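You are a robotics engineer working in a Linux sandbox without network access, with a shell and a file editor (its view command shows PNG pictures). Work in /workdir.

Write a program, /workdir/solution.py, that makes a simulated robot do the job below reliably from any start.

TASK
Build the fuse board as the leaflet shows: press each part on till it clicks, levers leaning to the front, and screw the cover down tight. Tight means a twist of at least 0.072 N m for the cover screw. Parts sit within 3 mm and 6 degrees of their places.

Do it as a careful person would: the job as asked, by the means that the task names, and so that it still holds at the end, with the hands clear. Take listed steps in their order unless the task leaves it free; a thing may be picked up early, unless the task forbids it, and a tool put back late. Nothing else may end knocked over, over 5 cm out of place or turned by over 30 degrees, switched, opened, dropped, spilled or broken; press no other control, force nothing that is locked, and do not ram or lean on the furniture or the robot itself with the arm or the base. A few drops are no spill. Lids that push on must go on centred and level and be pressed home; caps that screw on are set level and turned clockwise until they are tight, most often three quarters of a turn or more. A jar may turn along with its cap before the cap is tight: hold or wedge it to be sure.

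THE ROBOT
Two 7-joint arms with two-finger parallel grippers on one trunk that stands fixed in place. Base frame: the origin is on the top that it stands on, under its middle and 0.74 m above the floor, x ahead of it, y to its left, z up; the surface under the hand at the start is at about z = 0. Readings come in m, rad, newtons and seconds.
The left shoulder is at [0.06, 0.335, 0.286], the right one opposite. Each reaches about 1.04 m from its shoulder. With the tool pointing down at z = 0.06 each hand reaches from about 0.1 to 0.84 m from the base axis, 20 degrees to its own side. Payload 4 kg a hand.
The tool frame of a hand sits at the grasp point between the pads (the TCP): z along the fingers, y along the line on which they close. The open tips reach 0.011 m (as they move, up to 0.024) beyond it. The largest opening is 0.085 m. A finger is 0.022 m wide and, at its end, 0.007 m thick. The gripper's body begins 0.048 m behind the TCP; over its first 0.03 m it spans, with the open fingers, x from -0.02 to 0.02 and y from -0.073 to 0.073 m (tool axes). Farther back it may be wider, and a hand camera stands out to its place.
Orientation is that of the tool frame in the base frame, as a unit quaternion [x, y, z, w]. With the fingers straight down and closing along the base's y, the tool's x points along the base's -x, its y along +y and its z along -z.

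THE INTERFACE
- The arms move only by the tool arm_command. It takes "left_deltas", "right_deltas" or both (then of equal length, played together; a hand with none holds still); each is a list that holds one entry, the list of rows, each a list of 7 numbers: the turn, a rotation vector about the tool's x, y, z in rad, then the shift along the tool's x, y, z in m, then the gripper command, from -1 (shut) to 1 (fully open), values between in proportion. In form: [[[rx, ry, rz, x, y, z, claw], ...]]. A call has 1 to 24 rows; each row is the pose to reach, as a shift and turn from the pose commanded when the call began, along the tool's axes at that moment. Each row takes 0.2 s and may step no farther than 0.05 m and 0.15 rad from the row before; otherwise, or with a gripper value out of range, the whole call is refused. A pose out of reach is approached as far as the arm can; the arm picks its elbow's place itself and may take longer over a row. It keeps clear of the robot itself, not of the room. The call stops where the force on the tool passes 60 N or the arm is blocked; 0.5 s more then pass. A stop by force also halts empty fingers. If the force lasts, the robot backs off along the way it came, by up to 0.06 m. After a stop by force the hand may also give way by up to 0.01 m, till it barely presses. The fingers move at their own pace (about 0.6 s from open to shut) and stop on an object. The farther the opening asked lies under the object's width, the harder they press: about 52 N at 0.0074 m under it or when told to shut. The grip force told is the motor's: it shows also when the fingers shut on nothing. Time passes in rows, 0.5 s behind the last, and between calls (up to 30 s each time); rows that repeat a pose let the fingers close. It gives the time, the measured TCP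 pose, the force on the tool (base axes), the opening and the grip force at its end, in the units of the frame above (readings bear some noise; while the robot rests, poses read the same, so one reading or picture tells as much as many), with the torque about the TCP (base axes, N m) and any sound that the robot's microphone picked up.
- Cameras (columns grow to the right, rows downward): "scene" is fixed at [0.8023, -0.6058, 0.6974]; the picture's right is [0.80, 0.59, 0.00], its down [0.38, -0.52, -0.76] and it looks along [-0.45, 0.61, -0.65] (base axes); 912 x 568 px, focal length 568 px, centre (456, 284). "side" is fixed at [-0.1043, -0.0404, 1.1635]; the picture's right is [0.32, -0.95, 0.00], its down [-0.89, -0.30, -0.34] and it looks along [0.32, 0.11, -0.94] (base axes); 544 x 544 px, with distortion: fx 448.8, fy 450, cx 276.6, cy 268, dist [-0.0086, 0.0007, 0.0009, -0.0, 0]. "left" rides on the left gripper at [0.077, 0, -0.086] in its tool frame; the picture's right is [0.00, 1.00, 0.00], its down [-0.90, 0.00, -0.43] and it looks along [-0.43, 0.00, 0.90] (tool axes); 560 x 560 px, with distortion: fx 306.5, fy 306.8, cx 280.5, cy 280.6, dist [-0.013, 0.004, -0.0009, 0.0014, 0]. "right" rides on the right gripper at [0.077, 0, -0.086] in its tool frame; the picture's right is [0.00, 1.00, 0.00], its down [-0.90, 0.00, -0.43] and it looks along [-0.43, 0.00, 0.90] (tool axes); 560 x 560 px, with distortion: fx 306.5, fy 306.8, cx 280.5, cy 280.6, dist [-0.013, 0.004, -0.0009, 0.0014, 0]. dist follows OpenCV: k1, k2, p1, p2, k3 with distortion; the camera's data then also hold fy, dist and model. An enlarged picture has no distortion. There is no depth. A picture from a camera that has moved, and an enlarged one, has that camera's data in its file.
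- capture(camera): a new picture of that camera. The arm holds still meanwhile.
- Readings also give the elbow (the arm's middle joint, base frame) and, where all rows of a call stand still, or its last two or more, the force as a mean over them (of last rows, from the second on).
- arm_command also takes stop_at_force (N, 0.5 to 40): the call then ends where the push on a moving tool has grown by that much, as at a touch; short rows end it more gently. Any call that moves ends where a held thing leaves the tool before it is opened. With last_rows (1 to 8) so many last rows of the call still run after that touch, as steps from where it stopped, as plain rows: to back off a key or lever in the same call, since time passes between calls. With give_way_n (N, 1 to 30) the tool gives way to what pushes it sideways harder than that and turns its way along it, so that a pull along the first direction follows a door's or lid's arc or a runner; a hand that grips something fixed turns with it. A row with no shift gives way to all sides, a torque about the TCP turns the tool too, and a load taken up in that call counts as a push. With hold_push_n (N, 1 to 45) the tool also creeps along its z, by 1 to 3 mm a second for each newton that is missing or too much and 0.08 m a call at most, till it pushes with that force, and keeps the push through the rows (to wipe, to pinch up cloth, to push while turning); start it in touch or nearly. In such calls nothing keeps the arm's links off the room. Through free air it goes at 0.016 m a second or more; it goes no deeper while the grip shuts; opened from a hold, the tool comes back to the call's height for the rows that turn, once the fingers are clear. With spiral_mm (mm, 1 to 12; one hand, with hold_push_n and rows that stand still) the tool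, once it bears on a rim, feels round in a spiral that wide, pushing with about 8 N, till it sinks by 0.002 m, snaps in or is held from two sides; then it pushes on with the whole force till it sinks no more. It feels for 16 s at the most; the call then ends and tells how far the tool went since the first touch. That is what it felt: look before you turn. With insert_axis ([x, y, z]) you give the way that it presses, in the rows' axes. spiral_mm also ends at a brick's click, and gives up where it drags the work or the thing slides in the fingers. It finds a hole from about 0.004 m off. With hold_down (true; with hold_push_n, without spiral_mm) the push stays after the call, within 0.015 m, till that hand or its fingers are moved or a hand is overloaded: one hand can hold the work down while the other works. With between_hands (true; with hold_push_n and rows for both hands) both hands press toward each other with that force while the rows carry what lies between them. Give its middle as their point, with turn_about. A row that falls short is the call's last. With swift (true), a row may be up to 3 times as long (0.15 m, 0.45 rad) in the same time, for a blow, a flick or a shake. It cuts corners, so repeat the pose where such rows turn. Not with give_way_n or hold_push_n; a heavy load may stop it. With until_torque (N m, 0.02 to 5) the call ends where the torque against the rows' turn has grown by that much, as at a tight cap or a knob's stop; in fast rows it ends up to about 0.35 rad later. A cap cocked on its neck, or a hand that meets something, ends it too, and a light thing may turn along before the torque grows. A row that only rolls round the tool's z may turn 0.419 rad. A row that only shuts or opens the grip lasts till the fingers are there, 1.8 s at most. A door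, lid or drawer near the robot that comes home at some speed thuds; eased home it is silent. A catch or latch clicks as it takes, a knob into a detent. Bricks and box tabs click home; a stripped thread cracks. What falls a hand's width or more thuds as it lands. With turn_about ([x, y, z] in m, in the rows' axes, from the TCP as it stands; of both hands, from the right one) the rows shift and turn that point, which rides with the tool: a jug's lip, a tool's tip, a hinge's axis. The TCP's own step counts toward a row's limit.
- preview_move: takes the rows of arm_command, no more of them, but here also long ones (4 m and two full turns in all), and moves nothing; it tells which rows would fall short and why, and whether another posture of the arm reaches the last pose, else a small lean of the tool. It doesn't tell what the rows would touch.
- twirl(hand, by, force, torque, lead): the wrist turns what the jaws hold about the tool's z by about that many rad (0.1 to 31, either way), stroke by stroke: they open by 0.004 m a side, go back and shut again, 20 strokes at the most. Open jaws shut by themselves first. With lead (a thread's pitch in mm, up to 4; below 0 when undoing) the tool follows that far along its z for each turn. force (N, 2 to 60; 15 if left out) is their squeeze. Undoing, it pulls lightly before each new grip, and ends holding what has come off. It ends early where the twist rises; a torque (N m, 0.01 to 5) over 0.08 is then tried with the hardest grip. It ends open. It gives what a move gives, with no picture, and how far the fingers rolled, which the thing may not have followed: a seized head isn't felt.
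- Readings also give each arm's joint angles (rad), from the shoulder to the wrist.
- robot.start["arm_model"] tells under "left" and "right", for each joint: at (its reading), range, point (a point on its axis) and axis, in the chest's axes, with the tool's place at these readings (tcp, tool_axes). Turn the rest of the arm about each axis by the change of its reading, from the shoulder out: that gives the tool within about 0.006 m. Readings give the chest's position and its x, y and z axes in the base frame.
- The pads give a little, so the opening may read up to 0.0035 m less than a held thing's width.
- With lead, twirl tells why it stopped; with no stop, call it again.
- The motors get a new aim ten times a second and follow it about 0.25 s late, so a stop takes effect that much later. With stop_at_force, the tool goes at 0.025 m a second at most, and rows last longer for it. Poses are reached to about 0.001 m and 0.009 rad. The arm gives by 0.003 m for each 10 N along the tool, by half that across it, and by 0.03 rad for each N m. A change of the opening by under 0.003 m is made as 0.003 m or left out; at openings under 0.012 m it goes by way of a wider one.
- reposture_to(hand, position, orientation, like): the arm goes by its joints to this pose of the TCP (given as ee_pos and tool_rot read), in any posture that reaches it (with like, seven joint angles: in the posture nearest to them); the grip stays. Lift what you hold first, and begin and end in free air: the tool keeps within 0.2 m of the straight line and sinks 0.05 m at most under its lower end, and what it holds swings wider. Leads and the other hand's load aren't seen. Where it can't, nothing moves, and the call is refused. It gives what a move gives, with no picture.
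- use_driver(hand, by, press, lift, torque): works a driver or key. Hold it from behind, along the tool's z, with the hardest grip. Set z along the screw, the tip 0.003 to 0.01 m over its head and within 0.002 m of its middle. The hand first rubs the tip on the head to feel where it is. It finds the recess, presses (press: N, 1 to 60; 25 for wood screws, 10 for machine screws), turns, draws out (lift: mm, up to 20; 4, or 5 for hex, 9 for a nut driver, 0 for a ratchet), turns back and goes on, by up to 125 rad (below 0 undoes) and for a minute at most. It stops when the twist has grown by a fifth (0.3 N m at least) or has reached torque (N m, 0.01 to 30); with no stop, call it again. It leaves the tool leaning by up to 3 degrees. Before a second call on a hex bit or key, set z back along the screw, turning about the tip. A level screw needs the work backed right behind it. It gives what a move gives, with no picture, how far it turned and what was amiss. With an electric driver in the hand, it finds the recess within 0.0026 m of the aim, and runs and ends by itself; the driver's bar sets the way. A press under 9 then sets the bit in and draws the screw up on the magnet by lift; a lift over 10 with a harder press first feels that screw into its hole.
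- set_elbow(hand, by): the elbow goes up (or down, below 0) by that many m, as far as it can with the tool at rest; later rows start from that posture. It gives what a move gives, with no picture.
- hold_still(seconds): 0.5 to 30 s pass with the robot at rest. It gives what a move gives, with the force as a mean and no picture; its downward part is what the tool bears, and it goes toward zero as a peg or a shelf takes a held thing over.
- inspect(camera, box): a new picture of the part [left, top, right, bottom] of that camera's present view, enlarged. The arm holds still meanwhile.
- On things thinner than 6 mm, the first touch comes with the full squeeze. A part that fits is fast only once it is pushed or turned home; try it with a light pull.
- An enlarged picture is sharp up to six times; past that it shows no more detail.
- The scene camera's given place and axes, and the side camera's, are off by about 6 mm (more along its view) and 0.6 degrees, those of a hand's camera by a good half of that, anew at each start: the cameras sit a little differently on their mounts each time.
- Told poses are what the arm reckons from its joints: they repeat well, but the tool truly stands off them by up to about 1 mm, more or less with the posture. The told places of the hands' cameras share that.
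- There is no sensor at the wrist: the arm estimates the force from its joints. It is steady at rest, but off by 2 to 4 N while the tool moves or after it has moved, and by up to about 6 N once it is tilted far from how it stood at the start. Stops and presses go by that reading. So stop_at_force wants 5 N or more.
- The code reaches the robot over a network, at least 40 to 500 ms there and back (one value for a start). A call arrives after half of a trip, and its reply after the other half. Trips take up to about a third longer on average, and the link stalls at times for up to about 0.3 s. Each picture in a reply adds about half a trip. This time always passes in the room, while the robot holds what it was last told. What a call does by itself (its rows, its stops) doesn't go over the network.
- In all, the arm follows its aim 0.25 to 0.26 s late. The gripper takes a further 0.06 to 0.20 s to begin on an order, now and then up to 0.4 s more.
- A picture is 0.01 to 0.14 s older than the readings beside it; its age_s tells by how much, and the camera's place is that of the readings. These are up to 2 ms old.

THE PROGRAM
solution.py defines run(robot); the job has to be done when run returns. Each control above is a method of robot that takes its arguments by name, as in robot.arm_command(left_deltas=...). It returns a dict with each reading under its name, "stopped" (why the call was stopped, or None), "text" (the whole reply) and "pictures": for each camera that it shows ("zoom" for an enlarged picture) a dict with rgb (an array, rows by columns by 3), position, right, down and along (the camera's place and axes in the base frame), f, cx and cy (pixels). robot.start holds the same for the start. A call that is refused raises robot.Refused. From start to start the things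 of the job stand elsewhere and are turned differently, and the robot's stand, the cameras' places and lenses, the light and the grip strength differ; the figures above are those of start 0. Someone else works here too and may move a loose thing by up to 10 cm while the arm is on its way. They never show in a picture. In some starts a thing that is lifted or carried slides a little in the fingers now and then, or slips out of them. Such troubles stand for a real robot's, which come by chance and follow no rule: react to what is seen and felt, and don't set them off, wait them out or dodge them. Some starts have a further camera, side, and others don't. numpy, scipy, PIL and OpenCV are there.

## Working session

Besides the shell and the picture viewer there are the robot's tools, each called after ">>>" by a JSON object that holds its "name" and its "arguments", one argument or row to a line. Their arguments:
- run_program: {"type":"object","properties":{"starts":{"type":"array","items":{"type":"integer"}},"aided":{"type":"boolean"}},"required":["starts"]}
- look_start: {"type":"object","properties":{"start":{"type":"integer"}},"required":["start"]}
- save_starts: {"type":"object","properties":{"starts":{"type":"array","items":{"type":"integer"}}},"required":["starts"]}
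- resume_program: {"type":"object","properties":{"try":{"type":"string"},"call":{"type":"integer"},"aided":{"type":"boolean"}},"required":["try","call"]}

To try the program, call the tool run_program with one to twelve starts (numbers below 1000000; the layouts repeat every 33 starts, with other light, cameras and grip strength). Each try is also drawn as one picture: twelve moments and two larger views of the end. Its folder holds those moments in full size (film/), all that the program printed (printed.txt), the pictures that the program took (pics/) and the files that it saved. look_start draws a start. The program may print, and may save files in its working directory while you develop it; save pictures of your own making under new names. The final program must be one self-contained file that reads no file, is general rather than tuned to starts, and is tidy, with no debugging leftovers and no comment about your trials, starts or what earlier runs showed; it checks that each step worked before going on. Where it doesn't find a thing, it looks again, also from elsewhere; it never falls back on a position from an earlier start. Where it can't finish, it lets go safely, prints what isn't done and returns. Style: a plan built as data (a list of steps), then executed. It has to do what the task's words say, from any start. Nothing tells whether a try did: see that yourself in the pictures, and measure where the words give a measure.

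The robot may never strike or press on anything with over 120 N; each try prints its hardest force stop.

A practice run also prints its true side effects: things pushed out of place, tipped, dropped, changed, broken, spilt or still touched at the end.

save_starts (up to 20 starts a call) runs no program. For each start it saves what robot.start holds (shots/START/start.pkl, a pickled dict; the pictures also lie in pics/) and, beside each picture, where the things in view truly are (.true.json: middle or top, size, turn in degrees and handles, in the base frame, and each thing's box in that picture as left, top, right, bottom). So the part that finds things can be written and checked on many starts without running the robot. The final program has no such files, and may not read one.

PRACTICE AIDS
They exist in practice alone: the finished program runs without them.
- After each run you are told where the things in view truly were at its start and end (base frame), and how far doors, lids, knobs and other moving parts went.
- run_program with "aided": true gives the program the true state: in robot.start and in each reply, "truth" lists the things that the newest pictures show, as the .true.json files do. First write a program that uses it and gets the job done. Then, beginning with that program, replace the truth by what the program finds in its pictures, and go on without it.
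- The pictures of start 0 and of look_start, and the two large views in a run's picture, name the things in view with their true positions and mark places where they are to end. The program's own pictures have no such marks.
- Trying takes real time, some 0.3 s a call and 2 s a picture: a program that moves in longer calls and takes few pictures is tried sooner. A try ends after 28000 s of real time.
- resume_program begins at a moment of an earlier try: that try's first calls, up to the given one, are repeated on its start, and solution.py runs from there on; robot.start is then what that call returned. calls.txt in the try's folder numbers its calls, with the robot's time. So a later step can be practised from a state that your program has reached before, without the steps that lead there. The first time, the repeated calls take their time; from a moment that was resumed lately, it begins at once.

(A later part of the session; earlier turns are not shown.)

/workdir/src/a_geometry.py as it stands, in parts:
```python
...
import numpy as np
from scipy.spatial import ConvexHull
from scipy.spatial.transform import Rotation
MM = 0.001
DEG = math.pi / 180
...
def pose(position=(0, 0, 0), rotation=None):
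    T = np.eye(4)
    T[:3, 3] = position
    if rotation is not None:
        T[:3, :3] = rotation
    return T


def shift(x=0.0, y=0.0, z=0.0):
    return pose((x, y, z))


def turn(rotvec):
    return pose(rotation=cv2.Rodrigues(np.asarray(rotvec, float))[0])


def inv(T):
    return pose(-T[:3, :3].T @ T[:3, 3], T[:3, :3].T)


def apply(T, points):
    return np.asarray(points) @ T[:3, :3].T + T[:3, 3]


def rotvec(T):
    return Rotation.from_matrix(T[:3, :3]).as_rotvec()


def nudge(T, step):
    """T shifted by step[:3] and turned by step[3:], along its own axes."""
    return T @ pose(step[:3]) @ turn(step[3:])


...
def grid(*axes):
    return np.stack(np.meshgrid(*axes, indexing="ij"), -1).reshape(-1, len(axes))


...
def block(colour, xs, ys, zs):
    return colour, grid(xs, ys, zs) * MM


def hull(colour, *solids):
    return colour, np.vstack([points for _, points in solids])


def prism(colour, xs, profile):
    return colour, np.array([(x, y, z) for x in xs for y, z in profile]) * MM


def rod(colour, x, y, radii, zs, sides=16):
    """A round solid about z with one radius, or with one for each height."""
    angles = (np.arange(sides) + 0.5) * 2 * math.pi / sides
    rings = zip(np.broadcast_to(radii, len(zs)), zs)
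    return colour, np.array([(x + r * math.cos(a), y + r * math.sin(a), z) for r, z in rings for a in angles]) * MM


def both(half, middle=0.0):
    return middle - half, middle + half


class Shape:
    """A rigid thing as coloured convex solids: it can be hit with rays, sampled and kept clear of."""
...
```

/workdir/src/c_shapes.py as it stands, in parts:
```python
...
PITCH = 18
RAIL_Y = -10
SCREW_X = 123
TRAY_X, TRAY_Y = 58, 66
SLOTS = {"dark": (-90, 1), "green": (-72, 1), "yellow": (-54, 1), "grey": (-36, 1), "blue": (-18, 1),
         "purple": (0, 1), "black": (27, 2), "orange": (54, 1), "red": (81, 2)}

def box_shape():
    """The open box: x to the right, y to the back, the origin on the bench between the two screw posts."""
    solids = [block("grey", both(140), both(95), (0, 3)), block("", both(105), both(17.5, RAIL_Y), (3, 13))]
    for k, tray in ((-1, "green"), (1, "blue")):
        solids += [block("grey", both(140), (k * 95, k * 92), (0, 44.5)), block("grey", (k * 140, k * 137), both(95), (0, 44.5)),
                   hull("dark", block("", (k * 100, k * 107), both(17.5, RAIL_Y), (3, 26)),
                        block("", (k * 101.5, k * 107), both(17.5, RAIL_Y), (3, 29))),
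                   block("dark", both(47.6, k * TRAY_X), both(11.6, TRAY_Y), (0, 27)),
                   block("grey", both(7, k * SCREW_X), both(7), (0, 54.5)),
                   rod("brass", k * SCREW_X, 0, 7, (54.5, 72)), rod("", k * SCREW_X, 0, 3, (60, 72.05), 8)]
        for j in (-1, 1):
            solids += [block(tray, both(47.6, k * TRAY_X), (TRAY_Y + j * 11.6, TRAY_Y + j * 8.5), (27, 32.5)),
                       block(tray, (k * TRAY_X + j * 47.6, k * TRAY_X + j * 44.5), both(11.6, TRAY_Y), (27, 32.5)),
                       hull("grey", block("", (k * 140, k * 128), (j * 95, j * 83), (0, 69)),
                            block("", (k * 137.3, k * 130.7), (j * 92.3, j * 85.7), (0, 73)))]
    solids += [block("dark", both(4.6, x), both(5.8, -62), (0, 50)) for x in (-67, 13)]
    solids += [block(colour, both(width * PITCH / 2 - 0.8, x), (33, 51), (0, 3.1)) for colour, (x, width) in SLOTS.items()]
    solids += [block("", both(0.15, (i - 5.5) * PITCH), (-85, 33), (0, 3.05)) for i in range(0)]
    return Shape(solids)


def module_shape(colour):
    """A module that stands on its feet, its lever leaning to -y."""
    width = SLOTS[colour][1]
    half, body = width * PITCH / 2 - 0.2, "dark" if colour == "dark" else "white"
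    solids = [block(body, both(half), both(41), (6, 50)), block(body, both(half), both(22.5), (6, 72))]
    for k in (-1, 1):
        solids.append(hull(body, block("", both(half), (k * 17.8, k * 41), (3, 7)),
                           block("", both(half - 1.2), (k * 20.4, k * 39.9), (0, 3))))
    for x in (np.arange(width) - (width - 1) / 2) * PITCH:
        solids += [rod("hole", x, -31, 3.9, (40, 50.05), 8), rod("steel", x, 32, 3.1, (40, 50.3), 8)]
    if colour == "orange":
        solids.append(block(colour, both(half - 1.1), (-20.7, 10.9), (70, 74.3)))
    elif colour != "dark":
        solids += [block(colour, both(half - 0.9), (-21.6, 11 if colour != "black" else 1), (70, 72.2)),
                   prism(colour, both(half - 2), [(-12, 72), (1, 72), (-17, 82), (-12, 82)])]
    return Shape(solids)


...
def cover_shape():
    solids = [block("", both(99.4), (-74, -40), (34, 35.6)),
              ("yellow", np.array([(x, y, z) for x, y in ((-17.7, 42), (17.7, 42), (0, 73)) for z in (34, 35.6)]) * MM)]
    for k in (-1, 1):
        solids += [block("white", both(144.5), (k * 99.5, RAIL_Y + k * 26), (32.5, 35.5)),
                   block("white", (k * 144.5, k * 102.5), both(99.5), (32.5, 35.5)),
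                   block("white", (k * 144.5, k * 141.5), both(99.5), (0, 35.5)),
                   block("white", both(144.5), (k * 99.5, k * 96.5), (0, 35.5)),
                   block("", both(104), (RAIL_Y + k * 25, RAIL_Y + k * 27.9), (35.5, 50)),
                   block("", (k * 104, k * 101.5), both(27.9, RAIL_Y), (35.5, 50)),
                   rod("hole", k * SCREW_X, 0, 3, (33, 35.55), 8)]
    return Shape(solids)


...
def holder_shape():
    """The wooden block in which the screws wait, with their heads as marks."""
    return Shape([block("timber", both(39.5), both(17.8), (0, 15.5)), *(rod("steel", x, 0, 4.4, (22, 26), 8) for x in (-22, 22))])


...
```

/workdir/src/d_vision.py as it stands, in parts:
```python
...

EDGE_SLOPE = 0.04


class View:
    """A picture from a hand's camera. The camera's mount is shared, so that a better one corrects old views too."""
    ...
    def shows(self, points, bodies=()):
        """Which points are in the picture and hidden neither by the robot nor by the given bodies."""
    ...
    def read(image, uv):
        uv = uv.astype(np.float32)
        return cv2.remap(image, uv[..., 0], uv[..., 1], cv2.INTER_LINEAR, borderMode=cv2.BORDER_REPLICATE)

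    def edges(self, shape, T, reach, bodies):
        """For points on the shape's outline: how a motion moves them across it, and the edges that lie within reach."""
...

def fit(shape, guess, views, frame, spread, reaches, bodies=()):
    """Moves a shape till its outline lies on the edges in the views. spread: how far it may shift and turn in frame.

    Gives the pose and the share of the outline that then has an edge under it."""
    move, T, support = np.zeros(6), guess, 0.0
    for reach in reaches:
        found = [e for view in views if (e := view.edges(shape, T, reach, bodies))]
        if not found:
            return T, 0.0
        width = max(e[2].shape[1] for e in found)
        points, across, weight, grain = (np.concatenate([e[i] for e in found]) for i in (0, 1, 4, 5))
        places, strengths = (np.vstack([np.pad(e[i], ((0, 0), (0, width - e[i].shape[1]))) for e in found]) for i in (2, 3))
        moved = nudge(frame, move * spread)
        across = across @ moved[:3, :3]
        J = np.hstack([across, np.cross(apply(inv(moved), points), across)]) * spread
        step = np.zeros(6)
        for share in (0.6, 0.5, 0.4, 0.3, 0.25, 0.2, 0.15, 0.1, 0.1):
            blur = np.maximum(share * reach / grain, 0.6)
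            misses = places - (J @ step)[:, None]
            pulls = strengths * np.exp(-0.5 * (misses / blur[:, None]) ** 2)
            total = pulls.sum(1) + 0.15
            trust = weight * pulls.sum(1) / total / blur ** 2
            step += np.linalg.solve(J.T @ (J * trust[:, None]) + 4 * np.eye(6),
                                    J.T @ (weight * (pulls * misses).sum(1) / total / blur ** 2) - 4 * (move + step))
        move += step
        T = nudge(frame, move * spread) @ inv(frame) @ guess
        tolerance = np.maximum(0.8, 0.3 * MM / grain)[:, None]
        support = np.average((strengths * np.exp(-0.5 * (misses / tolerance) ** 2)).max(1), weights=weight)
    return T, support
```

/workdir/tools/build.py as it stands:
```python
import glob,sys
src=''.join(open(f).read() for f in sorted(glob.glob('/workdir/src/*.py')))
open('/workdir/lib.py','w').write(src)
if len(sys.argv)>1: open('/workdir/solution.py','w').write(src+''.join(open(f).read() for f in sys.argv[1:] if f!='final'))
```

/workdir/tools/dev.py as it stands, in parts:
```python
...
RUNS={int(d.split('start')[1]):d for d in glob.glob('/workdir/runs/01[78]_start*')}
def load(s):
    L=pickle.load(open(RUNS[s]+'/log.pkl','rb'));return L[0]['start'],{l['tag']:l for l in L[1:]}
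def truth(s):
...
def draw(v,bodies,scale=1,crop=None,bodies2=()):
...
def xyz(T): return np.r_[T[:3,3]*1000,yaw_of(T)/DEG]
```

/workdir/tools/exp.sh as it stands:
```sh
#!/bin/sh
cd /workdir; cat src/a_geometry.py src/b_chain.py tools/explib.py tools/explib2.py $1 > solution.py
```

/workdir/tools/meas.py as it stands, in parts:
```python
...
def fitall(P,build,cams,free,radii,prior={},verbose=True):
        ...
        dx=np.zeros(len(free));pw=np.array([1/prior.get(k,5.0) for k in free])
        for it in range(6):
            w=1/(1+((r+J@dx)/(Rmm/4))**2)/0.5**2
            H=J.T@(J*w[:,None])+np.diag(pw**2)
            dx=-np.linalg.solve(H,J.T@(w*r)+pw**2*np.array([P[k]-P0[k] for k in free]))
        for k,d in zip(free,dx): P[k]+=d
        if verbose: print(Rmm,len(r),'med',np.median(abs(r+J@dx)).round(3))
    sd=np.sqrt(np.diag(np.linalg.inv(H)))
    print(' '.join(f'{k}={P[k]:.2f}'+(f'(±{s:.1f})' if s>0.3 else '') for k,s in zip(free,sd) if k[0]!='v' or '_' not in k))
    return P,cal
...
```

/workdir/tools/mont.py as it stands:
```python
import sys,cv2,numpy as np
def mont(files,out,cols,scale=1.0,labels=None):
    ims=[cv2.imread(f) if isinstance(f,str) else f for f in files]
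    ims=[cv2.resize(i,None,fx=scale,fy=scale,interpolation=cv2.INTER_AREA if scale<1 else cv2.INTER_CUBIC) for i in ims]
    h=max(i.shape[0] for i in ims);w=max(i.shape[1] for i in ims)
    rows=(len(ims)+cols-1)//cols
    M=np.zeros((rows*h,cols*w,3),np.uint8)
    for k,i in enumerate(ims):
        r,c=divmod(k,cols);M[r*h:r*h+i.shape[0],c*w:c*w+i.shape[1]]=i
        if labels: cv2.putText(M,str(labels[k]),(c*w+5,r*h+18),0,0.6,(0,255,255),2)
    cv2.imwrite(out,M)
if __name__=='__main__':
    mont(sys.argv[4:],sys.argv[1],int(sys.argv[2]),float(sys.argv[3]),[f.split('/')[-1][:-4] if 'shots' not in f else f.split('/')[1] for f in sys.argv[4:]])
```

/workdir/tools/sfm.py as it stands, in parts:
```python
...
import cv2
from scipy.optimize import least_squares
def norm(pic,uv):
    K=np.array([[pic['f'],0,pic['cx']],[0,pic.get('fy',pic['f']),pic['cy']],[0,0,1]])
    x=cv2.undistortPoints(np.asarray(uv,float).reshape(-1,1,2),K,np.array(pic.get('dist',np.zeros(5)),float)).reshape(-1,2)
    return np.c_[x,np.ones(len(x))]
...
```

```bash
cd /workdir; python - <<'E'
import pickle
P=pickle.load(open('tmp/Pbox.pkl','rb'));print({k:round(float(v),2) for k,v in P.items() if k[0]!='v'})
E
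cat > tools/bundle.py <<'E'
from dev import *
def bundle(P,build,obs,free,reaches,prior={},mounts=None):
    """build(P)->{name:(solids,T)}; obs=[(name,view,mountkey,viewkey,bodies)]; P holds mountkey0..5 and viewkey0..5 in mm/mrad"""
    P=dict(P);P0=dict(P)
    def cam(P,v,m,k): v.mount=np.array([P[m+str(i)]+P.get(k+str(i),0) for i in range(6)])*1e-3
    for reach in reaches:
        B=build(P);S={k:Shape(s) for k,(s,T) in B.items()};data=[]
        for name,v,m,k,bodies in obs:
            cam(P,v,m,k);T=B[name][1];e=v.edges(S[name],T,reach,bodies)
            if e is None: continue
            pts,across,places,st,w,gr=e;loc=apply(inv(T),pts)
            a,b=S[name].vertices[S[name].edges].transpose(1,0,2);d=b-a
            t=np.clip(((loc[:,None]-a)*d).sum(-1)/(d*d).sum(-1),0,1);ed=np.linalg.norm(a+t[...,None]*d-loc[:,None],axis=-1).argmin(1)
            data.append((name,v,m,k,S[name].edges[ed],t[np.arange(len(ed)),ed][:,None],apply(inv(v.pose),pts),across@v.pose[:3,:3],places,st,w,gr))
        def res(P):
            B=build(P);V={k:apply(T,np.vstack([p for _,p in s])) for k,(s,T) in B.items()};out=[]
            for name,v,m,k,e,t,p0,ac,*_ in data:
                cam(P,v,m,k);out.append(((apply(inv(v.pose),V[name][e[:,0]]*(1-t)+V[name][e[:,1]]*t)-p0)*ac).sum(1))
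            return np.concatenate(out)
        J=np.stack([res({**P,k:P[k]+0.01})/0.01 for k in free],1);W=max(d[8].shape[1] for d in data)
        places,st=(np.vstack([np.pad(d[i],((0,0),(0,W-d[i].shape[1]))) for d in data]) for i in (8,9));w,gr=(np.concatenate([d[i] for d in data]) for i in (10,11))
        pw=np.array([1/prior.get(k,5.0) for k in free])**2;x0=np.array([P[k]-P0[k] for k in free]);dx=np.zeros(len(free))
        for share in (.6,.5,.4,.3,.25,.2,.15,.1,.1):
            blur=np.maximum(share*reach/gr,0.7);miss=places-(J@dx)[:,None];pull=st*np.exp(-.5*(miss/blur[:,None])**2);tot=pull.sum(1)+.15
            H=J.T@(J*(w*pull.sum(1)/tot/blur**2)[:,None])+np.diag(pw)
            dx+=np.linalg.solve(H,J.T@(w*(pull*miss).sum(1)/tot/blur**2)-pw*(x0+dx))
        for k,d in zip(free,dx): P[k]+=d
        print(reach,len(w),'support',np.average((st*np.exp(-.5*(miss/.8)**2)).max(1),weights=w).round(3))
    sd=np.sqrt(np.diag(np.linalg.inv(H)))
    print(' '.join(f'{k}={P[k]:.2f}'+(f'(±{s:.1f})' if s>0.3 else '') for k,s in zip(free,sd) if k[0]!='_'))
    for name,v,m,k,_ in obs: cam(P,v,m,k)
    return P
E
cat > tmp/mbox2.py <<'E'
import sys;sys.path.insert(0,'/workdir/tools')
from bundle import *
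L=pickle.load(open('/workdir/runs/005_start0/log.pkl','rb'))
P=dict(zip([f'l{i}' for i in range(6)],[3.05,0.49,2.45,0.45,-1.76,3.4]))
P.update(bx=315,by=185,byaw=0,lw=0.55,cc=2.7,W=140,D=95,wt=3,wh=46,fl=4.5,ry=-10,rw=17.5,rz=14.5,rl=100,sl=107,sh=30.5,sc=1.5,sz=27.5,
 tx=58,ty=66,tl=47.6,tw=11.6,th=28.5,tt=34,til=44.5,tiw=8.5,tf=28.5,px=123,pr=7,ph=73.5,pb=56,pw=7,hr=3,
 ux1=-67,ux2=13,uy=-62,uw=4.6,ud=5.8,uh=51.5,cw=12,ch=70.5,ct=74.5,p0=33,p1=51,pw2=8.2,
 cW=144.5,cD=99.5,h=35.5,wl=101.5,ww=25,crl=104,crw=27.9,cx=383.5,cy=505.3,ca=88,kl=39.5,kw=17.8,kh=15.5,hd=4.4,h0=22,kx=225,ky=420,kx2=44,kcl=20,kcw=10,kch=10,kcx=80)
prior={f'l{i}':3 for i in range(6)};prior.update(bx=.5,by=.5,byaw=.1,cx=.5,cy=.5,kx=.5,ky=.5)
obs=[]
for l in L:
    if l['tag'][:3] in('box','cov','scr') and l['box'] is not None:
        k='_'+l['tag'].rstrip('z')
        for i in range(6): P[k+str(i)]=0.;prior[k+str(i)]=.4 if i<3 else 1.
        obs.append((l['tag'][:3],View(l['pic'],np.zeros(6)),'l',k,()))
def build(P):
    g=type('G',(),P)
    s=[block('grey',both(g.W),both(g.D),(0,g.fl)),block('steel',both(g.rl+5),both(g.rw,g.ry),(g.rz-1,g.rz))]
    for k in (-1,1):
        s+=[block('grey',both(g.W),(k*g.D,k*(g.D-g.wt)),(0,g.wh)),block('grey',(k*g.W,k*(g.W-g.wt)),both(g.D),(0,g.wh)),
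            hull('dark',block('',(k*g.rl,k*g.sl),both(g.rw,g.ry),(g.rz,g.sz)),block('',(k*(g.rl+g.sc),k*g.sl),both(g.rw,g.ry),(g.rz,g.sh))),
            block('dark',both(g.tl,k*g.tx),both(g.tw,g.ty),(0,g.tf)),
            block('grey',both(g.pw,k*g.px),both(g.pw),(0,g.pb)),rod('brass',k*g.px,0,g.pr,(g.pb,g.ph),24),rod('black',k*g.px,0,g.hr,(g.pb,g.ph+.05))]
        for j in (-1,1):
            s+=[block('col',both(g.tl,k*g.tx),(g.ty+j*g.tw,g.ty+j*g.tiw),(g.th,g.tt)),block('col',(k*g.tx+j*g.tl,k*g.tx+j*g.til),both(g.tw,g.ty),(g.th,g.tt)),
                hull('grey',block('',(k*g.W,k*(g.W-g.cw)),(j*g.D,j*(g.D-g.cw)),(0,g.ch)),block('',(k*(g.W-g.cc),k*(g.W-g.cw+g.cc)),(j*(g.D-g.cc),j*(g.D-g.cw+g.cc)),(0,g.ct)))]
    s+=[block('dark',both(g.uw,x),both(g.ud,g.uy),(0,g.uh)) for x in (g.ux1,g.ux2)]
    for a,b in [(0,0),(1,1),(2,2),(4,4),(5,5),(6,7),(8,8),(9,10)]:
        s.append(block('c',((a-5)*18-g.pw2,(b-5)*18+g.pw2),(g.p0,g.p1),(0,g.fl+.1)))
    s+=[block('w',both(g.lw,(a-5.5)*18),(-85,g.p0),(0,g.fl+.05)) for a in range(12)]
    B={'box':(s,shift(g.bx*MM,g.by*MM)@turn(Z*(g.byaw-90)*DEG))}
    s=[block('w',both(g.cW),(-g.cD,-10-g.ww-1),(g.h-3,g.h)),block('w',both(g.cW),(g.cD,-10+g.ww+1),(g.h-3,g.h))]
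    for k in (-1,1):
        s+=[block('w',(k*g.cW,k*(g.wl+1)),both(g.cD),(g.h-3,g.h)),block('w',(k*g.cW,k*(g.cW-3)),both(g.cD),(0,g.h)),block('w',both(g.cW),(k*g.cD,k*(g.cD-3)),(0,g.h)),block('g',both(g.crl),(-10+k*g.ww,-10+k*g.crw),(g.h,50)),block('g',(k*g.crl,k*g.wl),both(g.crw,-10),(g.h,50)),rod('k',k*123,0,3,(g.h-1,g.h+.05))]
    s+=[('y',np.array([(x,y,z) for x,y in ((-17.7,42),(17.7,42),(0,73)) for z in (g.h-1,g.h+.1)])*MM)]
    B['cov']=(s,shift(g.cx*MM,g.cy*MM)@turn(Z*g.ca*DEG))
    s=[block('c',both(g.kl),both(g.kw),(0,g.kh))]+[rod('s',k*22,0,g.hd,(g.h0,26),24) for k in(-1,1)]
    B['scr']=(s,shift(g.kx*MM,g.ky*MM)@turn(-Z*90*DEG))
    return B
P=bundle(P,build,obs,[k for k in P if k not in('th','kx2','kcl','kcw','kch','kcx')],[.002,.0015,.001,.001],prior)
B=build(P)
mont([draw(o[1],[(Shape(B[o[0]][0]),B[o[0]][1])]) for o in [obs[i] for i in (1,3,7,12,14,10)]],'/workdir/tmp/a.png',3,1.1)
E
python tmp/mbox2.py
```

```text
{'l0': 2.92, 'l1': 0.71, 'l2': 2.32, 'l3': 0.18, 'l4': -0.77, 'l5': 3.19, 'lw': 0.55, 'cc': 2.73, 'bx': 315.1, 'by': 185.47, 'bz': 0.18, 'byaw': -0.38, 'W': 139.97, 'D': 94.91, 'wt': -0.05, 'wh': 44.59, 'fl': 3.0, 'ry': -9.88, 'rw': 17.36, 'rz': 13.19, 'rl': 99.92, 'sl': 107.02, 'sh': 29.1, 'sc': 1.22, 'sz': 26.66, 'tx': 57.89, 'ty': 66.0, 'tl': 47.67, 'tw': 11.72, 'th': 27.0, 'tt': 32.54, 'til': 44.55, 'tiw': 8.5, 'tf': 29.08, 'px': 122.98, 'pr': 6.93, 'ph': 72.13, 'pb': 54.49, 'pw': 6.87, 'hr': 3.06, 'ux1': -67.01, 'ux2': 12.88, 'uy': -62.0, 'uw': 4.77, 'ud': 5.77, 'uh': 49.69, 'cw': 12.18, 'ch': 68.86, 'ct': 72.96, 'pitch': 18.0, 'p0': 33.08, 'p1': 50.96, 'pw2': 8.23, 'l0y': -85.0, 'l1y': 51.0}
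0.002 17586 support 0.668
0.0015 17044 support 0.802
0.001 16988 support 0.852
0.001 17138 support 0.857
l0=2.58 l1=1.01 l2=1.62 l3=-1.42(±0.4) l4=0.16(±0.6) l5=1.47(±0.5) bx=315.23 by=185.40 byaw=-0.24 lw=0.48 cc=3.21 W=140.00 D=94.86 wt=2.94 wh=45.76 fl=4.33 ry=-9.89 rw=17.36 rz=14.54 rl=99.85 sl=107.03 sh=30.46 sc=1.30 sz=28.60 tx=57.95 ty=65.99 tl=47.78 tw=11.69 tt=36.01 til=45.99 tiw=10.01 tf=29.87 px=122.97 pr=6.91 ph=73.43 pb=55.54 pw=6.89 hr=3.47 ux1=-66.97 ux2=12.86 uy=-61.91 uw=4.77 ud=5.84 uh=51.00 cw=12.22 ch=70.01 ct=73.53 p0=33.05 p1=50.95 pw2=8.28 cW=144.31 cD=99.46 h=36.45 wl=101.27 ww=24.79 crl=103.42 crw=27.70 cx=384.25 cy=505.04 ca=87.41 kl=40.27 kw=18.08 kh=14.39 hd=4.59 h0=24.00 kx=225.41 ky=420.01
```

View /workdir/tmp/a.png

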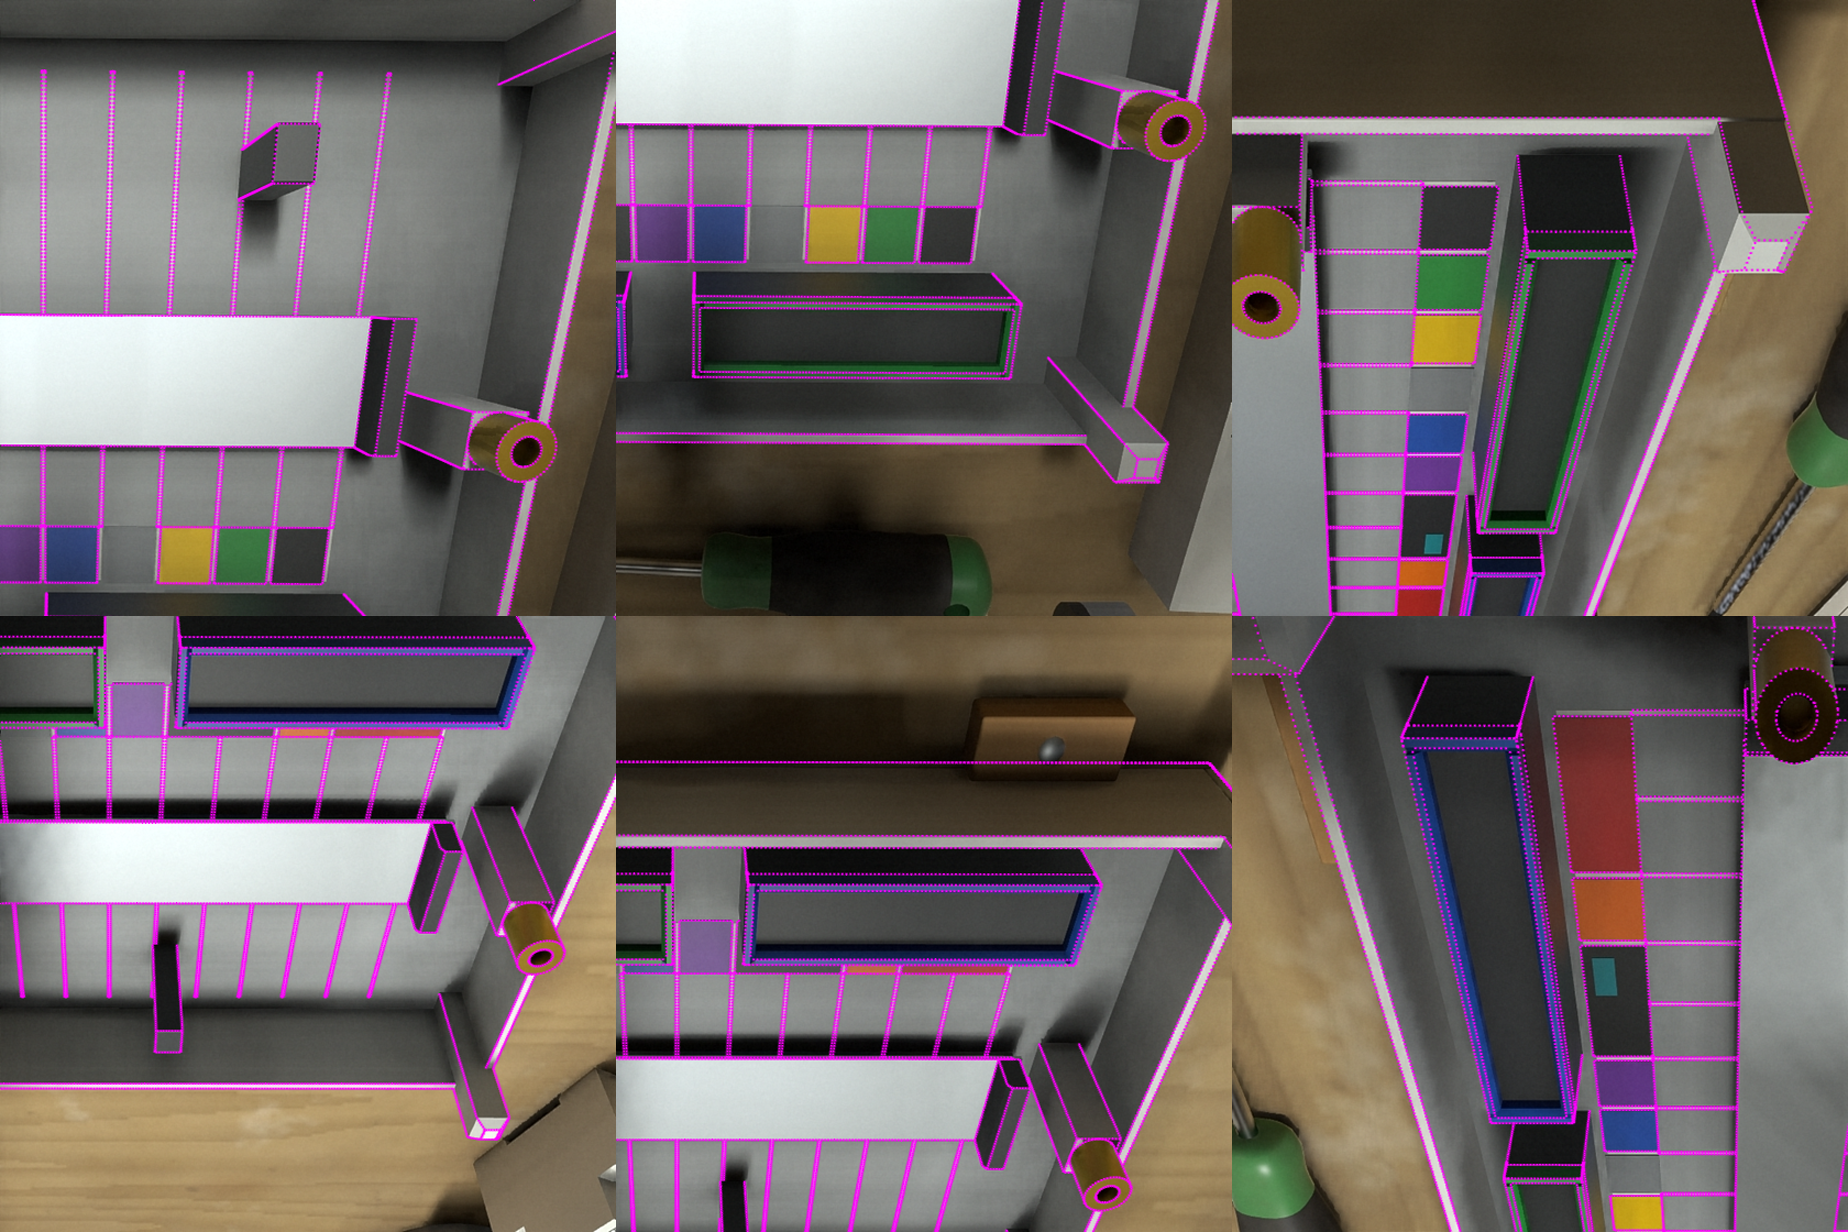

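```bash
cd /workdir; python - <<'E'
s=open('src/c_shapes.py').read()
i=s.index('def box_shape');j=s.index('def module_shape')
s=s[:i]+'''def box_shape():
    """The open box: x to the right, y to the back, the origin on the bench between the two screw posts."""
    solids = [block("grey", both(140), both(95), (0, 5)), block("", both(105), both(17.4, RAIL_Y), (14, 15))]
    for k, tray in ((-1, "green"), (1, "blue")):
        x = k * TRAY_X
        solids += [block("", both(140), (k * 95, k * 92), (0, 46.3)), block("", (k * 140, k * 137), both(95), (0, 46.3)),
                   hull("dark", block("", (k * 100, k * 107), both(17.4, RAIL_Y), (5, 29)),
                        block("", (k * 101.3, k * 107), both(17.4, RAIL_Y), (5, 31))),
                   block("dark", both(47.7, x), both(11.7, TRAY_Y), (0, 30.5)),
                   block("", both(7, k * SCREW_X), both(7), (0, 56)),
                   rod("brass", k * SCREW_X, 0, 7, (56, 74), 12), rod("", k * SCREW_X, 0, 3.3, (60, 74.05), 8)]
        for j in (-1, 1):
            solids += [block(tray, both(47.7, x), (TRAY_Y + j * 11.7, TRAY_Y + j * 9), (30.5, 36.3)),
                       block(tray, (x + j * 47.7, x + j * 45), both(11.7, TRAY_Y), (30.5, 36.3)),
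                       hull("", block("", (k * 140, k * 128), (j * 95, j * 83), (0, 70.5)),
                            block("", (k * 137, k * 131), (j * 92, j * 86), (0, 74)))]
    solids += [block("dark", both(4.8, x), both(5.8, -62), (0, 51.5)) for x in (-67, 13)]
    solids += [block(colour, both(width * PITCH / 2 - 0.7, x), (33, 51), (0, 5.1)) for colour, (x, width) in SLOTS.items()]
    solids += [block("line", both(0.5, (i - 5.5) * PITCH), (-85, 33), (0, 5.05)) for i in range(12)]
    return Shape(solids)


'''+s[j:]
s=s.replace('35.6)','37.1)').replace('(32.5, 35.5)','(34, 37)').replace('(0, 35.5)','(0, 37)').replace('(35.5, 50)','(37, 50)').replace('(33, 35.55)','(35, 37.05)').replace('(34, 37.1)','(35, 37.1)')
s=s.replace('both(104), (RAIL','both(103.6), (RAIL').replace('(k * 104, k * 101.5), both(27.9','(k * 103.6, k * 101.3), both(27.8').replace('k * 25, RAIL_Y + k * 27.9','k * 24.9, RAIL_Y + k * 27.8')
s=s.replace('both(39.5), both(17.8), (0, 15.5)','both(40), both(18), (0, 15)').replace('4.4, (22, 26)','4.5, (23, 26)')
open('src/c_shapes.py','w').write(s)
s=open('src/d_vision.py').read()
i=s.index('def fit(')
s=s[:i]+'''@dataclass
class Fit:
    pose: np.ndarray
    support: float = 0.0            # the share of the outline that has an edge under it
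    doubt: np.ndarray = None        # the covariance of the shift and turn in the frame of the fit


def fit(shape, guess, views, frame, spread, reaches, bodies=()):
    """Moves a shape till its outline lies on the edges in the views. spread: how far it may shift and turn in frame."""
    move, result = np.zeros(6), Fit(guess, 0.0, np.diag(np.square(spread)))
    for reach in reaches:
        found = [e for view in views if (e := view.edges(shape, result.pose, reach, bodies))]
        if not found:
            return Fit(result.pose, 0.0, result.doubt)
        width = max(e[2].shape[1] for e in found)
        points, across, weight, grain = (np.concatenate([e[i] for e in found]) for i in (0, 1, 4, 5))
        places, strengths = (np.vstack([np.pad(e[i], ((0, 0), (0, width - e[i].shape[1]))) for e in found]) for i in (2, 3))
        moved = nudge(frame, move * spread)
        across = across @ moved[:3, :3]
        J = np.hstack([across, np.cross(apply(inv(moved), points), across)]) * spread
        step = np.zeros(6)
        for share in (0.6, 0.5, 0.4, 0.3, 0.25, 0.2, 0.15, 0.1, 0.1):
            blur = np.maximum(share * reach / grain, 0.7)
            misses = places - (J @ step)[:, None]
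            pulls = strengths * np.exp(-0.5 * (misses / blur[:, None]) ** 2)
            scale = 0.25 * weight / (pulls.sum(1) + 0.15) / blur ** 2
            stiffness = J.T @ (J * (scale * pulls.sum(1))[:, None]) + np.eye(6)
            step += np.linalg.solve(stiffness, J.T @ (scale * (pulls * misses).sum(1)) - move - step)
        move += step
        tolerance = np.maximum(0.8, 0.3 * MM / grain)[:, None]
        result = Fit(nudge(frame, move * spread) @ inv(frame) @ guess,
                     np.average((strengths * np.exp(-0.5 * (misses / tolerance) ** 2)).max(1), weights=weight),
                     np.linalg.inv(stiffness) * np.outer(spread, spread))
    return result


def calibrate(box, sightings, mounts):
    """The place of the box and the cameras' mounts that agree best with all its sightings; mounts are changed in place."""
    def place(x):
        return box @ shift(x[0], x[1]) @ turn(Z * x[2])

    def misses(x):
        guessed = dict(zip(mounts, x[3:].reshape(-1, 6)))
        rows = [(x[3:].reshape(-1, 6) / MOUNT_SPREAD).ravel()]
        for side, told, seen, doubt in sightings:
            error = inv(place(x)) @ nudge(told, guessed[side]) @ seen
            rows.append(np.linalg.solve(np.linalg.cholesky(doubt + np.diag(ARM_SPREAD ** 2)), [*error[:3, 3], *rotvec(error)]))
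        return np.concatenate(rows)

    x = least_squares(misses, np.concatenate([np.zeros(3), *mounts.values()]), loss="soft_l1", f_scale=2, x_scale=1e-3).x
    for mount, better in zip(mounts.values(), x[3:].reshape(-1, 6)):
        mount[:] = better
    return place(x)
'''
s=s.replace("EDGE_SLOPE = 0.04\n","EDGE_SLOPE = 0.04\nMOUNT_SPREAD = np.array([2.5 * MM, 2.5 * MM, 4 * MM, 0.005, 0.005, 0.005])\nARM_SPREAD = np.array([0.4 * MM, 0.4 * MM, 0.4 * MM, 0.003, 0.003, 0.002])\n")
open('src/d_vision.py','w').write(s)
s=open('src/a_geometry.py').read()
s=s.replace("from scipy.spatial import ConvexHull","from scipy.optimize import least_squares\nfrom scipy.spatial import ConvexHull")
open('src/a_geometry.py','w').write(s)
E
cat >> tools/dev.py <<'E'
def truebox(s):
    c=np.mean(list(truth(s)['cover screw']),0);return shift(c[0],c[1])@turn(Z*(-90*DEG if s not in(16,22) else math.pi))@shift(.235,.09)
E
cat > tmp/t.py <<'E'
import sys;sys.path.insert(0,'/workdir/tools')
from dev import *
B=box_shape();CAL={}
for s in sorted(RUNS):
    st,L=load(s);G=truebox(s);M={'left':np.zeros(6),'right':np.zeros(6)};box=G
    for it in range(2):
        sg=[];info=[]
        for tag,l in L.items():
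            v=View(l['pic'],M[l['side']],[(Shape([block('',both(20),(k*42,k*75),(-90,12)) for k in(-1,1)]+[block('',both(37),both(37),(-100,-48))]),pose(l['p'],l['R']))])
            vis=v.shows(apply(box,grid(np.linspace(-.14,.14,8),np.linspace(-.095,.095,6),[.03]))).mean()
            if vis<0.35: continue
            f=fit(B,box,[v],box,np.array([.006,.006,.006,.01,.01,.01]),(.012,.005,.002) if it==0 else (.004,.002))
            if f.support>0.6: sg.append((l['side'],v.told,inv(v.pose)@f.pose,f.doubt));info.append((tag,f))
        box=calibrate(box,sg,M)
    CAL[s]=(box,M)
    print(s,xyz(inv(G)@box),M['left']*1e3,M['right']*1e3)
    if s in(0,1,14):
      for (tag,f),(side,told,seen,d) in zip(info,sg):
        e=inv(box)@nudge(told,M[side])@seen;print('    ',tag,round(f.support,2),e[:3,3]*1e3,rotvec(e)*1e3,np.sqrt(np.diag(d))*1e3)
pickle.dump(CAL,open('tmp/CAL.pkl','wb'))
E
python tmp/t.py
```

```text
0 [-0.8   1.21  0.   -0.04] [ 1.67  1.26  1.31  0.89  1.07 -0.65] [-1.61  2.05  4.56 -7.91  4.05  5.75]
     l1 0.71 [-0.3   0.28  0.14] [ 1.47 -6.12 -0.15] [0.55 0.21 0.77 3.91 2.91 1.4 ]
     r1 0.79 [-0.19 -0.13 -0.27] [1.75 4.11 0.65] [0.63 0.34 1.1  5.39 3.65 1.78]
     r2 0.71 [-0.87 -0.22 -0.62] [3.74 4.31 1.02] [1.07 0.63 1.42 5.11 4.15 3.13]
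     r3 0.73 [1.51 0.24 1.09] [-3.9   3.58  1.6 ] [1.57 0.43 1.32 4.55 3.39 2.7 ]
     l2 0.69 [ 0.43 -0.49 -0.34] [-2.96 -2.91 -1.18] [0.34 0.28 0.74 4.91 3.98 1.52]
     l3 0.69 [-0.28  0.25  0.19] [-2.17  2.4   1.2 ] [0.13 0.18 0.52 4.42 4.6  1.03]
     lc 0.73 [ 0.17 -0.21 -0.3 ] [ 1.29  0.85 -1.89] [0.06 0.08 0.16 2.08 1.91 0.52]
1 [ 1.32  1.74  0.   -0.08] [-1.01 -1.12  3.29 -6.78  2.29  6.62] [-0.16 -3.66 -3.4  -1.23  6.03  0.09]
     r1 0.72 [ 0.41 -0.04  0.62] [4.16 2.4  0.47] [0.25 0.18 0.62 4.22 3.38 1.05]
     r2 0.65 [-0.72  0.15 -1.17] [ 3.75  5.   -2.09] [0.64 0.32 1.   4.01 3.5  1.59]
     rc 0.75 [-0.37 -0.16 -0.34] [ 1.5   2.5  -0.64] [0.24 0.19 0.38 3.01 2.12 1.32]
     r3 0.62 [1.26 0.18 1.38] [-2.26  1.1   1.57] [1.1  0.31 1.06 4.08 3.05 1.84]
     l2 0.61 [-0.1   0.35 -0.49] [ 6.52  3.57 -1.31] [0.66 0.32 0.96 5.05 3.58 1.61]
     l3 0.63 [-0.08 -0.36  1.12] [ 3.34 11.41 -0.78] [0.13 0.19 0.53 4.49 4.58 1.07]
     lc 0.67 [-0.04  0.3   0.05] [-1.54 -4.33  1.41] [0.06 0.08 0.15 1.97 1.76 0.53]
2 [-0.93  0.71  0.    0.04] [ 0.02 -0.01 -4.43  9.48  0.53  2.41] [ 0.72 -1.06 -1.94  5.32  0.75 -4.7 ]
4 [0.35 1.79 0.   0.14] [ 0.49  0.64 -4.73 -3.83 -2.35  2.61] [-0.  0.  0.  0.  0. -0.]
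6 [-0.04 -0.07  0.    0.01] [-1.78 -0.98 -2.85  3.    3.8   0.14] [ 0.25  1.    4.51  2.63  4.74 -0.29]
10 [ 0.29  1.88  0.   -0.13] [-1.45  1.31  2.92 -2.54 -1.09  7.16] [-2.12 -3.63 -2.65  1.83  3.02  1.84]
13 [ 0.35  1.67  0.   -0.12] [-0.98  1.   -3.3   1.44 -1.25 -1.06] [-2.57 -2.71 -2.09  3.58 -3.2   2.44]
14 [0.15 2.   0.   0.07] [ 2.73 -2.26  3.31 -7.03  0.55 -0.64] [  3.98  -0.84 -10.5    0.95   6.73   2.39]
     l1 0.72 [ 0.03 -0.03  0.08] [ 2.22 -7.19 -0.99] [0.55 0.2  0.76 3.84 2.88 1.34]
     r1 0.63 [-0.51 -0.13 -0.66] [ 5.46  3.54 -1.67] [0.6  0.31 1.06 5.38 3.85 1.79]
     l2 0.73 [ 0.78 -0.37 -1.06] [-3.02 -4.54  2.08] [0.34 0.28 0.73 4.84 3.9  1.43]
     l3 0.72 [-0.05  0.53  0.4 ] [ 2.7  -2.63  0.31] [0.13 0.18 0.52 4.35 4.53 1.01]
     lc 0.77 [-0.02 -0.12 -0.07] [ 2.34 -0.17  0.14] [0.06 0.08 0.15 2.02 1.82 0.51]
16 [ 0.88 -0.68  0.    0.03] [-0.39 -0.29 -1.58  0.75  1.13  0.18] [ 1.3  -0.77  1.9  -0.98  0.13 -0.94]
17 [0.33 1.   0.   0.03] [ 2.65  1.07 -3.6   1.61  0.42 -1.89] [ 0.  0. -0. -0. -0. -0.]
19 [-0.5   0.65  0.    0.17] [-2.1   3.2   9.09 -4.7  -1.94  0.18] [-0.03 -0.47 -6.72  2.99 -2.07  3.59]
22 [ 1.6  -4.56  0.   -0.21] [-3.21 -0.48 -0.46  4.45 -9.09  5.6 ] [-0.98 -0.21 -4.09 -2.61 -3.63  1.42]
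27 [ 1.15  1.17  0.   -0.18] [ 6.41  0.87  2.42  2.09 -6.65 -2.07] [-0.6  -2.71 -5.02  4.93  2.01 -2.49]
30 [-0.5   0.79  0.   -0.01] [ 6.8  -2.24  3.11  3.82  0.57 -2.07] [-2.98 -2.73  0.2  -1.54  2.91  3.6 ]
31 [ 1.41  1.66  0.   -0.09] [ 2.14 -0.78 -0.04 -4.23  1.23  2.35] [ 1.54 -0.19 -5.59 -6.2   0.19 -0.62]
```

```bash
cd /workdir; cat >> tools/dev.py <<'E'
FING=Shape([block('',both(16),(k*42,k*75),(-90,12)) for k in(-1,1)]+[block('',both(37),both(37),(-100,-48))])
def views(s,tags=None):
    box,M=pickle.load(open('/workdir/tmp/CAL.pkl','rb'))[s];st,L=load(s)
    return box,{t:View(l['pic'],M[l['side']].copy(),[(FING,pose(l['p'],l['R']))]) for t,l in L.items() if tags is None or t in tags}
E
cat > tmp/t.py <<'E'
import sys;sys.path.insert(0,'/workdir/tools')
from bundle import *
P=dict(d=134,h=265,W=210,z0=0.5,tilt=0,dz=15,s=2.8,c0=100,c1=106,c2=124,r0=9,r1=12.5,r2=12.5,r3=13,r4=16,r5=16,m1=150,m2=183,r6=14,r7=8,b1=197);prior={};obs=[];SS=(0,1,14,19,27,22,31)
for s in SS:
    box,V=views(s,('l2','l4','r2','l3','lc'));th=truth(s)
    for n,k in(('leaflet','L'),('green screwdriver','D')):
        t=th[n];P.update({f'_{k}{s}x':t['centre'][0]*1e3,f'_{k}{s}y':t['centre'][1]*1e3,f'_{k}{s}a':t['yaw']});prior.update({f'_{k}{s}x':1,f'_{k}{s}y':1,f'_{k}{s}a':.5})
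    for tag,v in V.items():
        m=f'_m{s}{tag}'
        for i in range(6): P[m+str(i)]=v.mount[i]*1e3;prior[m+str(i)]=.5 if i<3 else 1.5
        obs+=[(f'L{s}',v,m,'none',()),(f'D{s}',v,m,'none',())]
def build(P):
    g=type('G',(),P);B={}
    for s in SS:
        at=lambda k:shift(P[f'_{k}{s}x']*MM,P[f'_{k}{s}y']*MM)@turn(Z*P[f'_{k}{s}a']*DEG)
        B[f'L{s}']=([prism('p',both(g.W),[(0,g.z0),(1,g.z0),(g.d,g.h),(g.d+1,g.h)])],at('L')@shift(y=-.0965))
        B[f'D{s}']=([rod('',0,0,(1,g.s,g.s),(0,6,g.c0+1),8),rod('green',0,0,(g.r0,g.r1,g.r2),(g.c0,g.c1,g.c2),12),rod('dark',0,0,(g.r3,g.r4,g.r5),(g.c2,g.m1,g.m2),12),rod('green',0,0,(g.r5,g.r6,g.r7),(g.m2,g.b1,204),12)],at('D')@shift(z=g.dz*MM)@turn(-Y*(90-g.tilt)*DEG)@shift(z=-.102))
    return B
prior.update(d=30,tilt=2,dz=1)
P=bundle(P,build,obs,[k for k in P if k[:2]!='_m'],[.025,.012,.006,.004,.003,.003],prior)
B=build(P);ims=[]
for n,v,*_ in obs:
    S,T=Shape(B[n][0]),B[n][1]
    if n[0]=='D' and v.shows(apply(T,S.vertices)).mean()>.9 and len(ims)<9: ims.append(draw(v,[(S,T)],4,(apply(T,S.middle),280)))
for n,v,*_ in obs:
    S,T=Shape(B[n][0]),B[n][1]
    if n[0]=='L' and v.shows(apply(T,S.vertices)).mean()>.6 and len(ims)<12: ims.append(draw(v,[(S,T)]))
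mont(ims,'tmp/a.png',4,.8)
E
python tmp/t.py
```

```text
0.025 4096 support 0.585
0.012 4616 support 0.657
0.006 4704 support 0.725
0.004 4672 support 0.742
0.003 4596 support 0.74
0.003 4736 support 0.747
d=131.40 h=248.02 W=209.52 z0=13.19 tilt=4.30 dz=11.02 s=0.22 c0=102.07(±0.3) c1=105.30(±0.5) c2=126.84(±0.3) r0=8.24 r1=12.93 r2=12.76 r3=12.75 r4=16.37 r5=16.55 m1=145.76(±0.9) m2=187.94(±0.3) r6=14.63 r7=6.94(±0.9) b1=199.97(±0.3)
```

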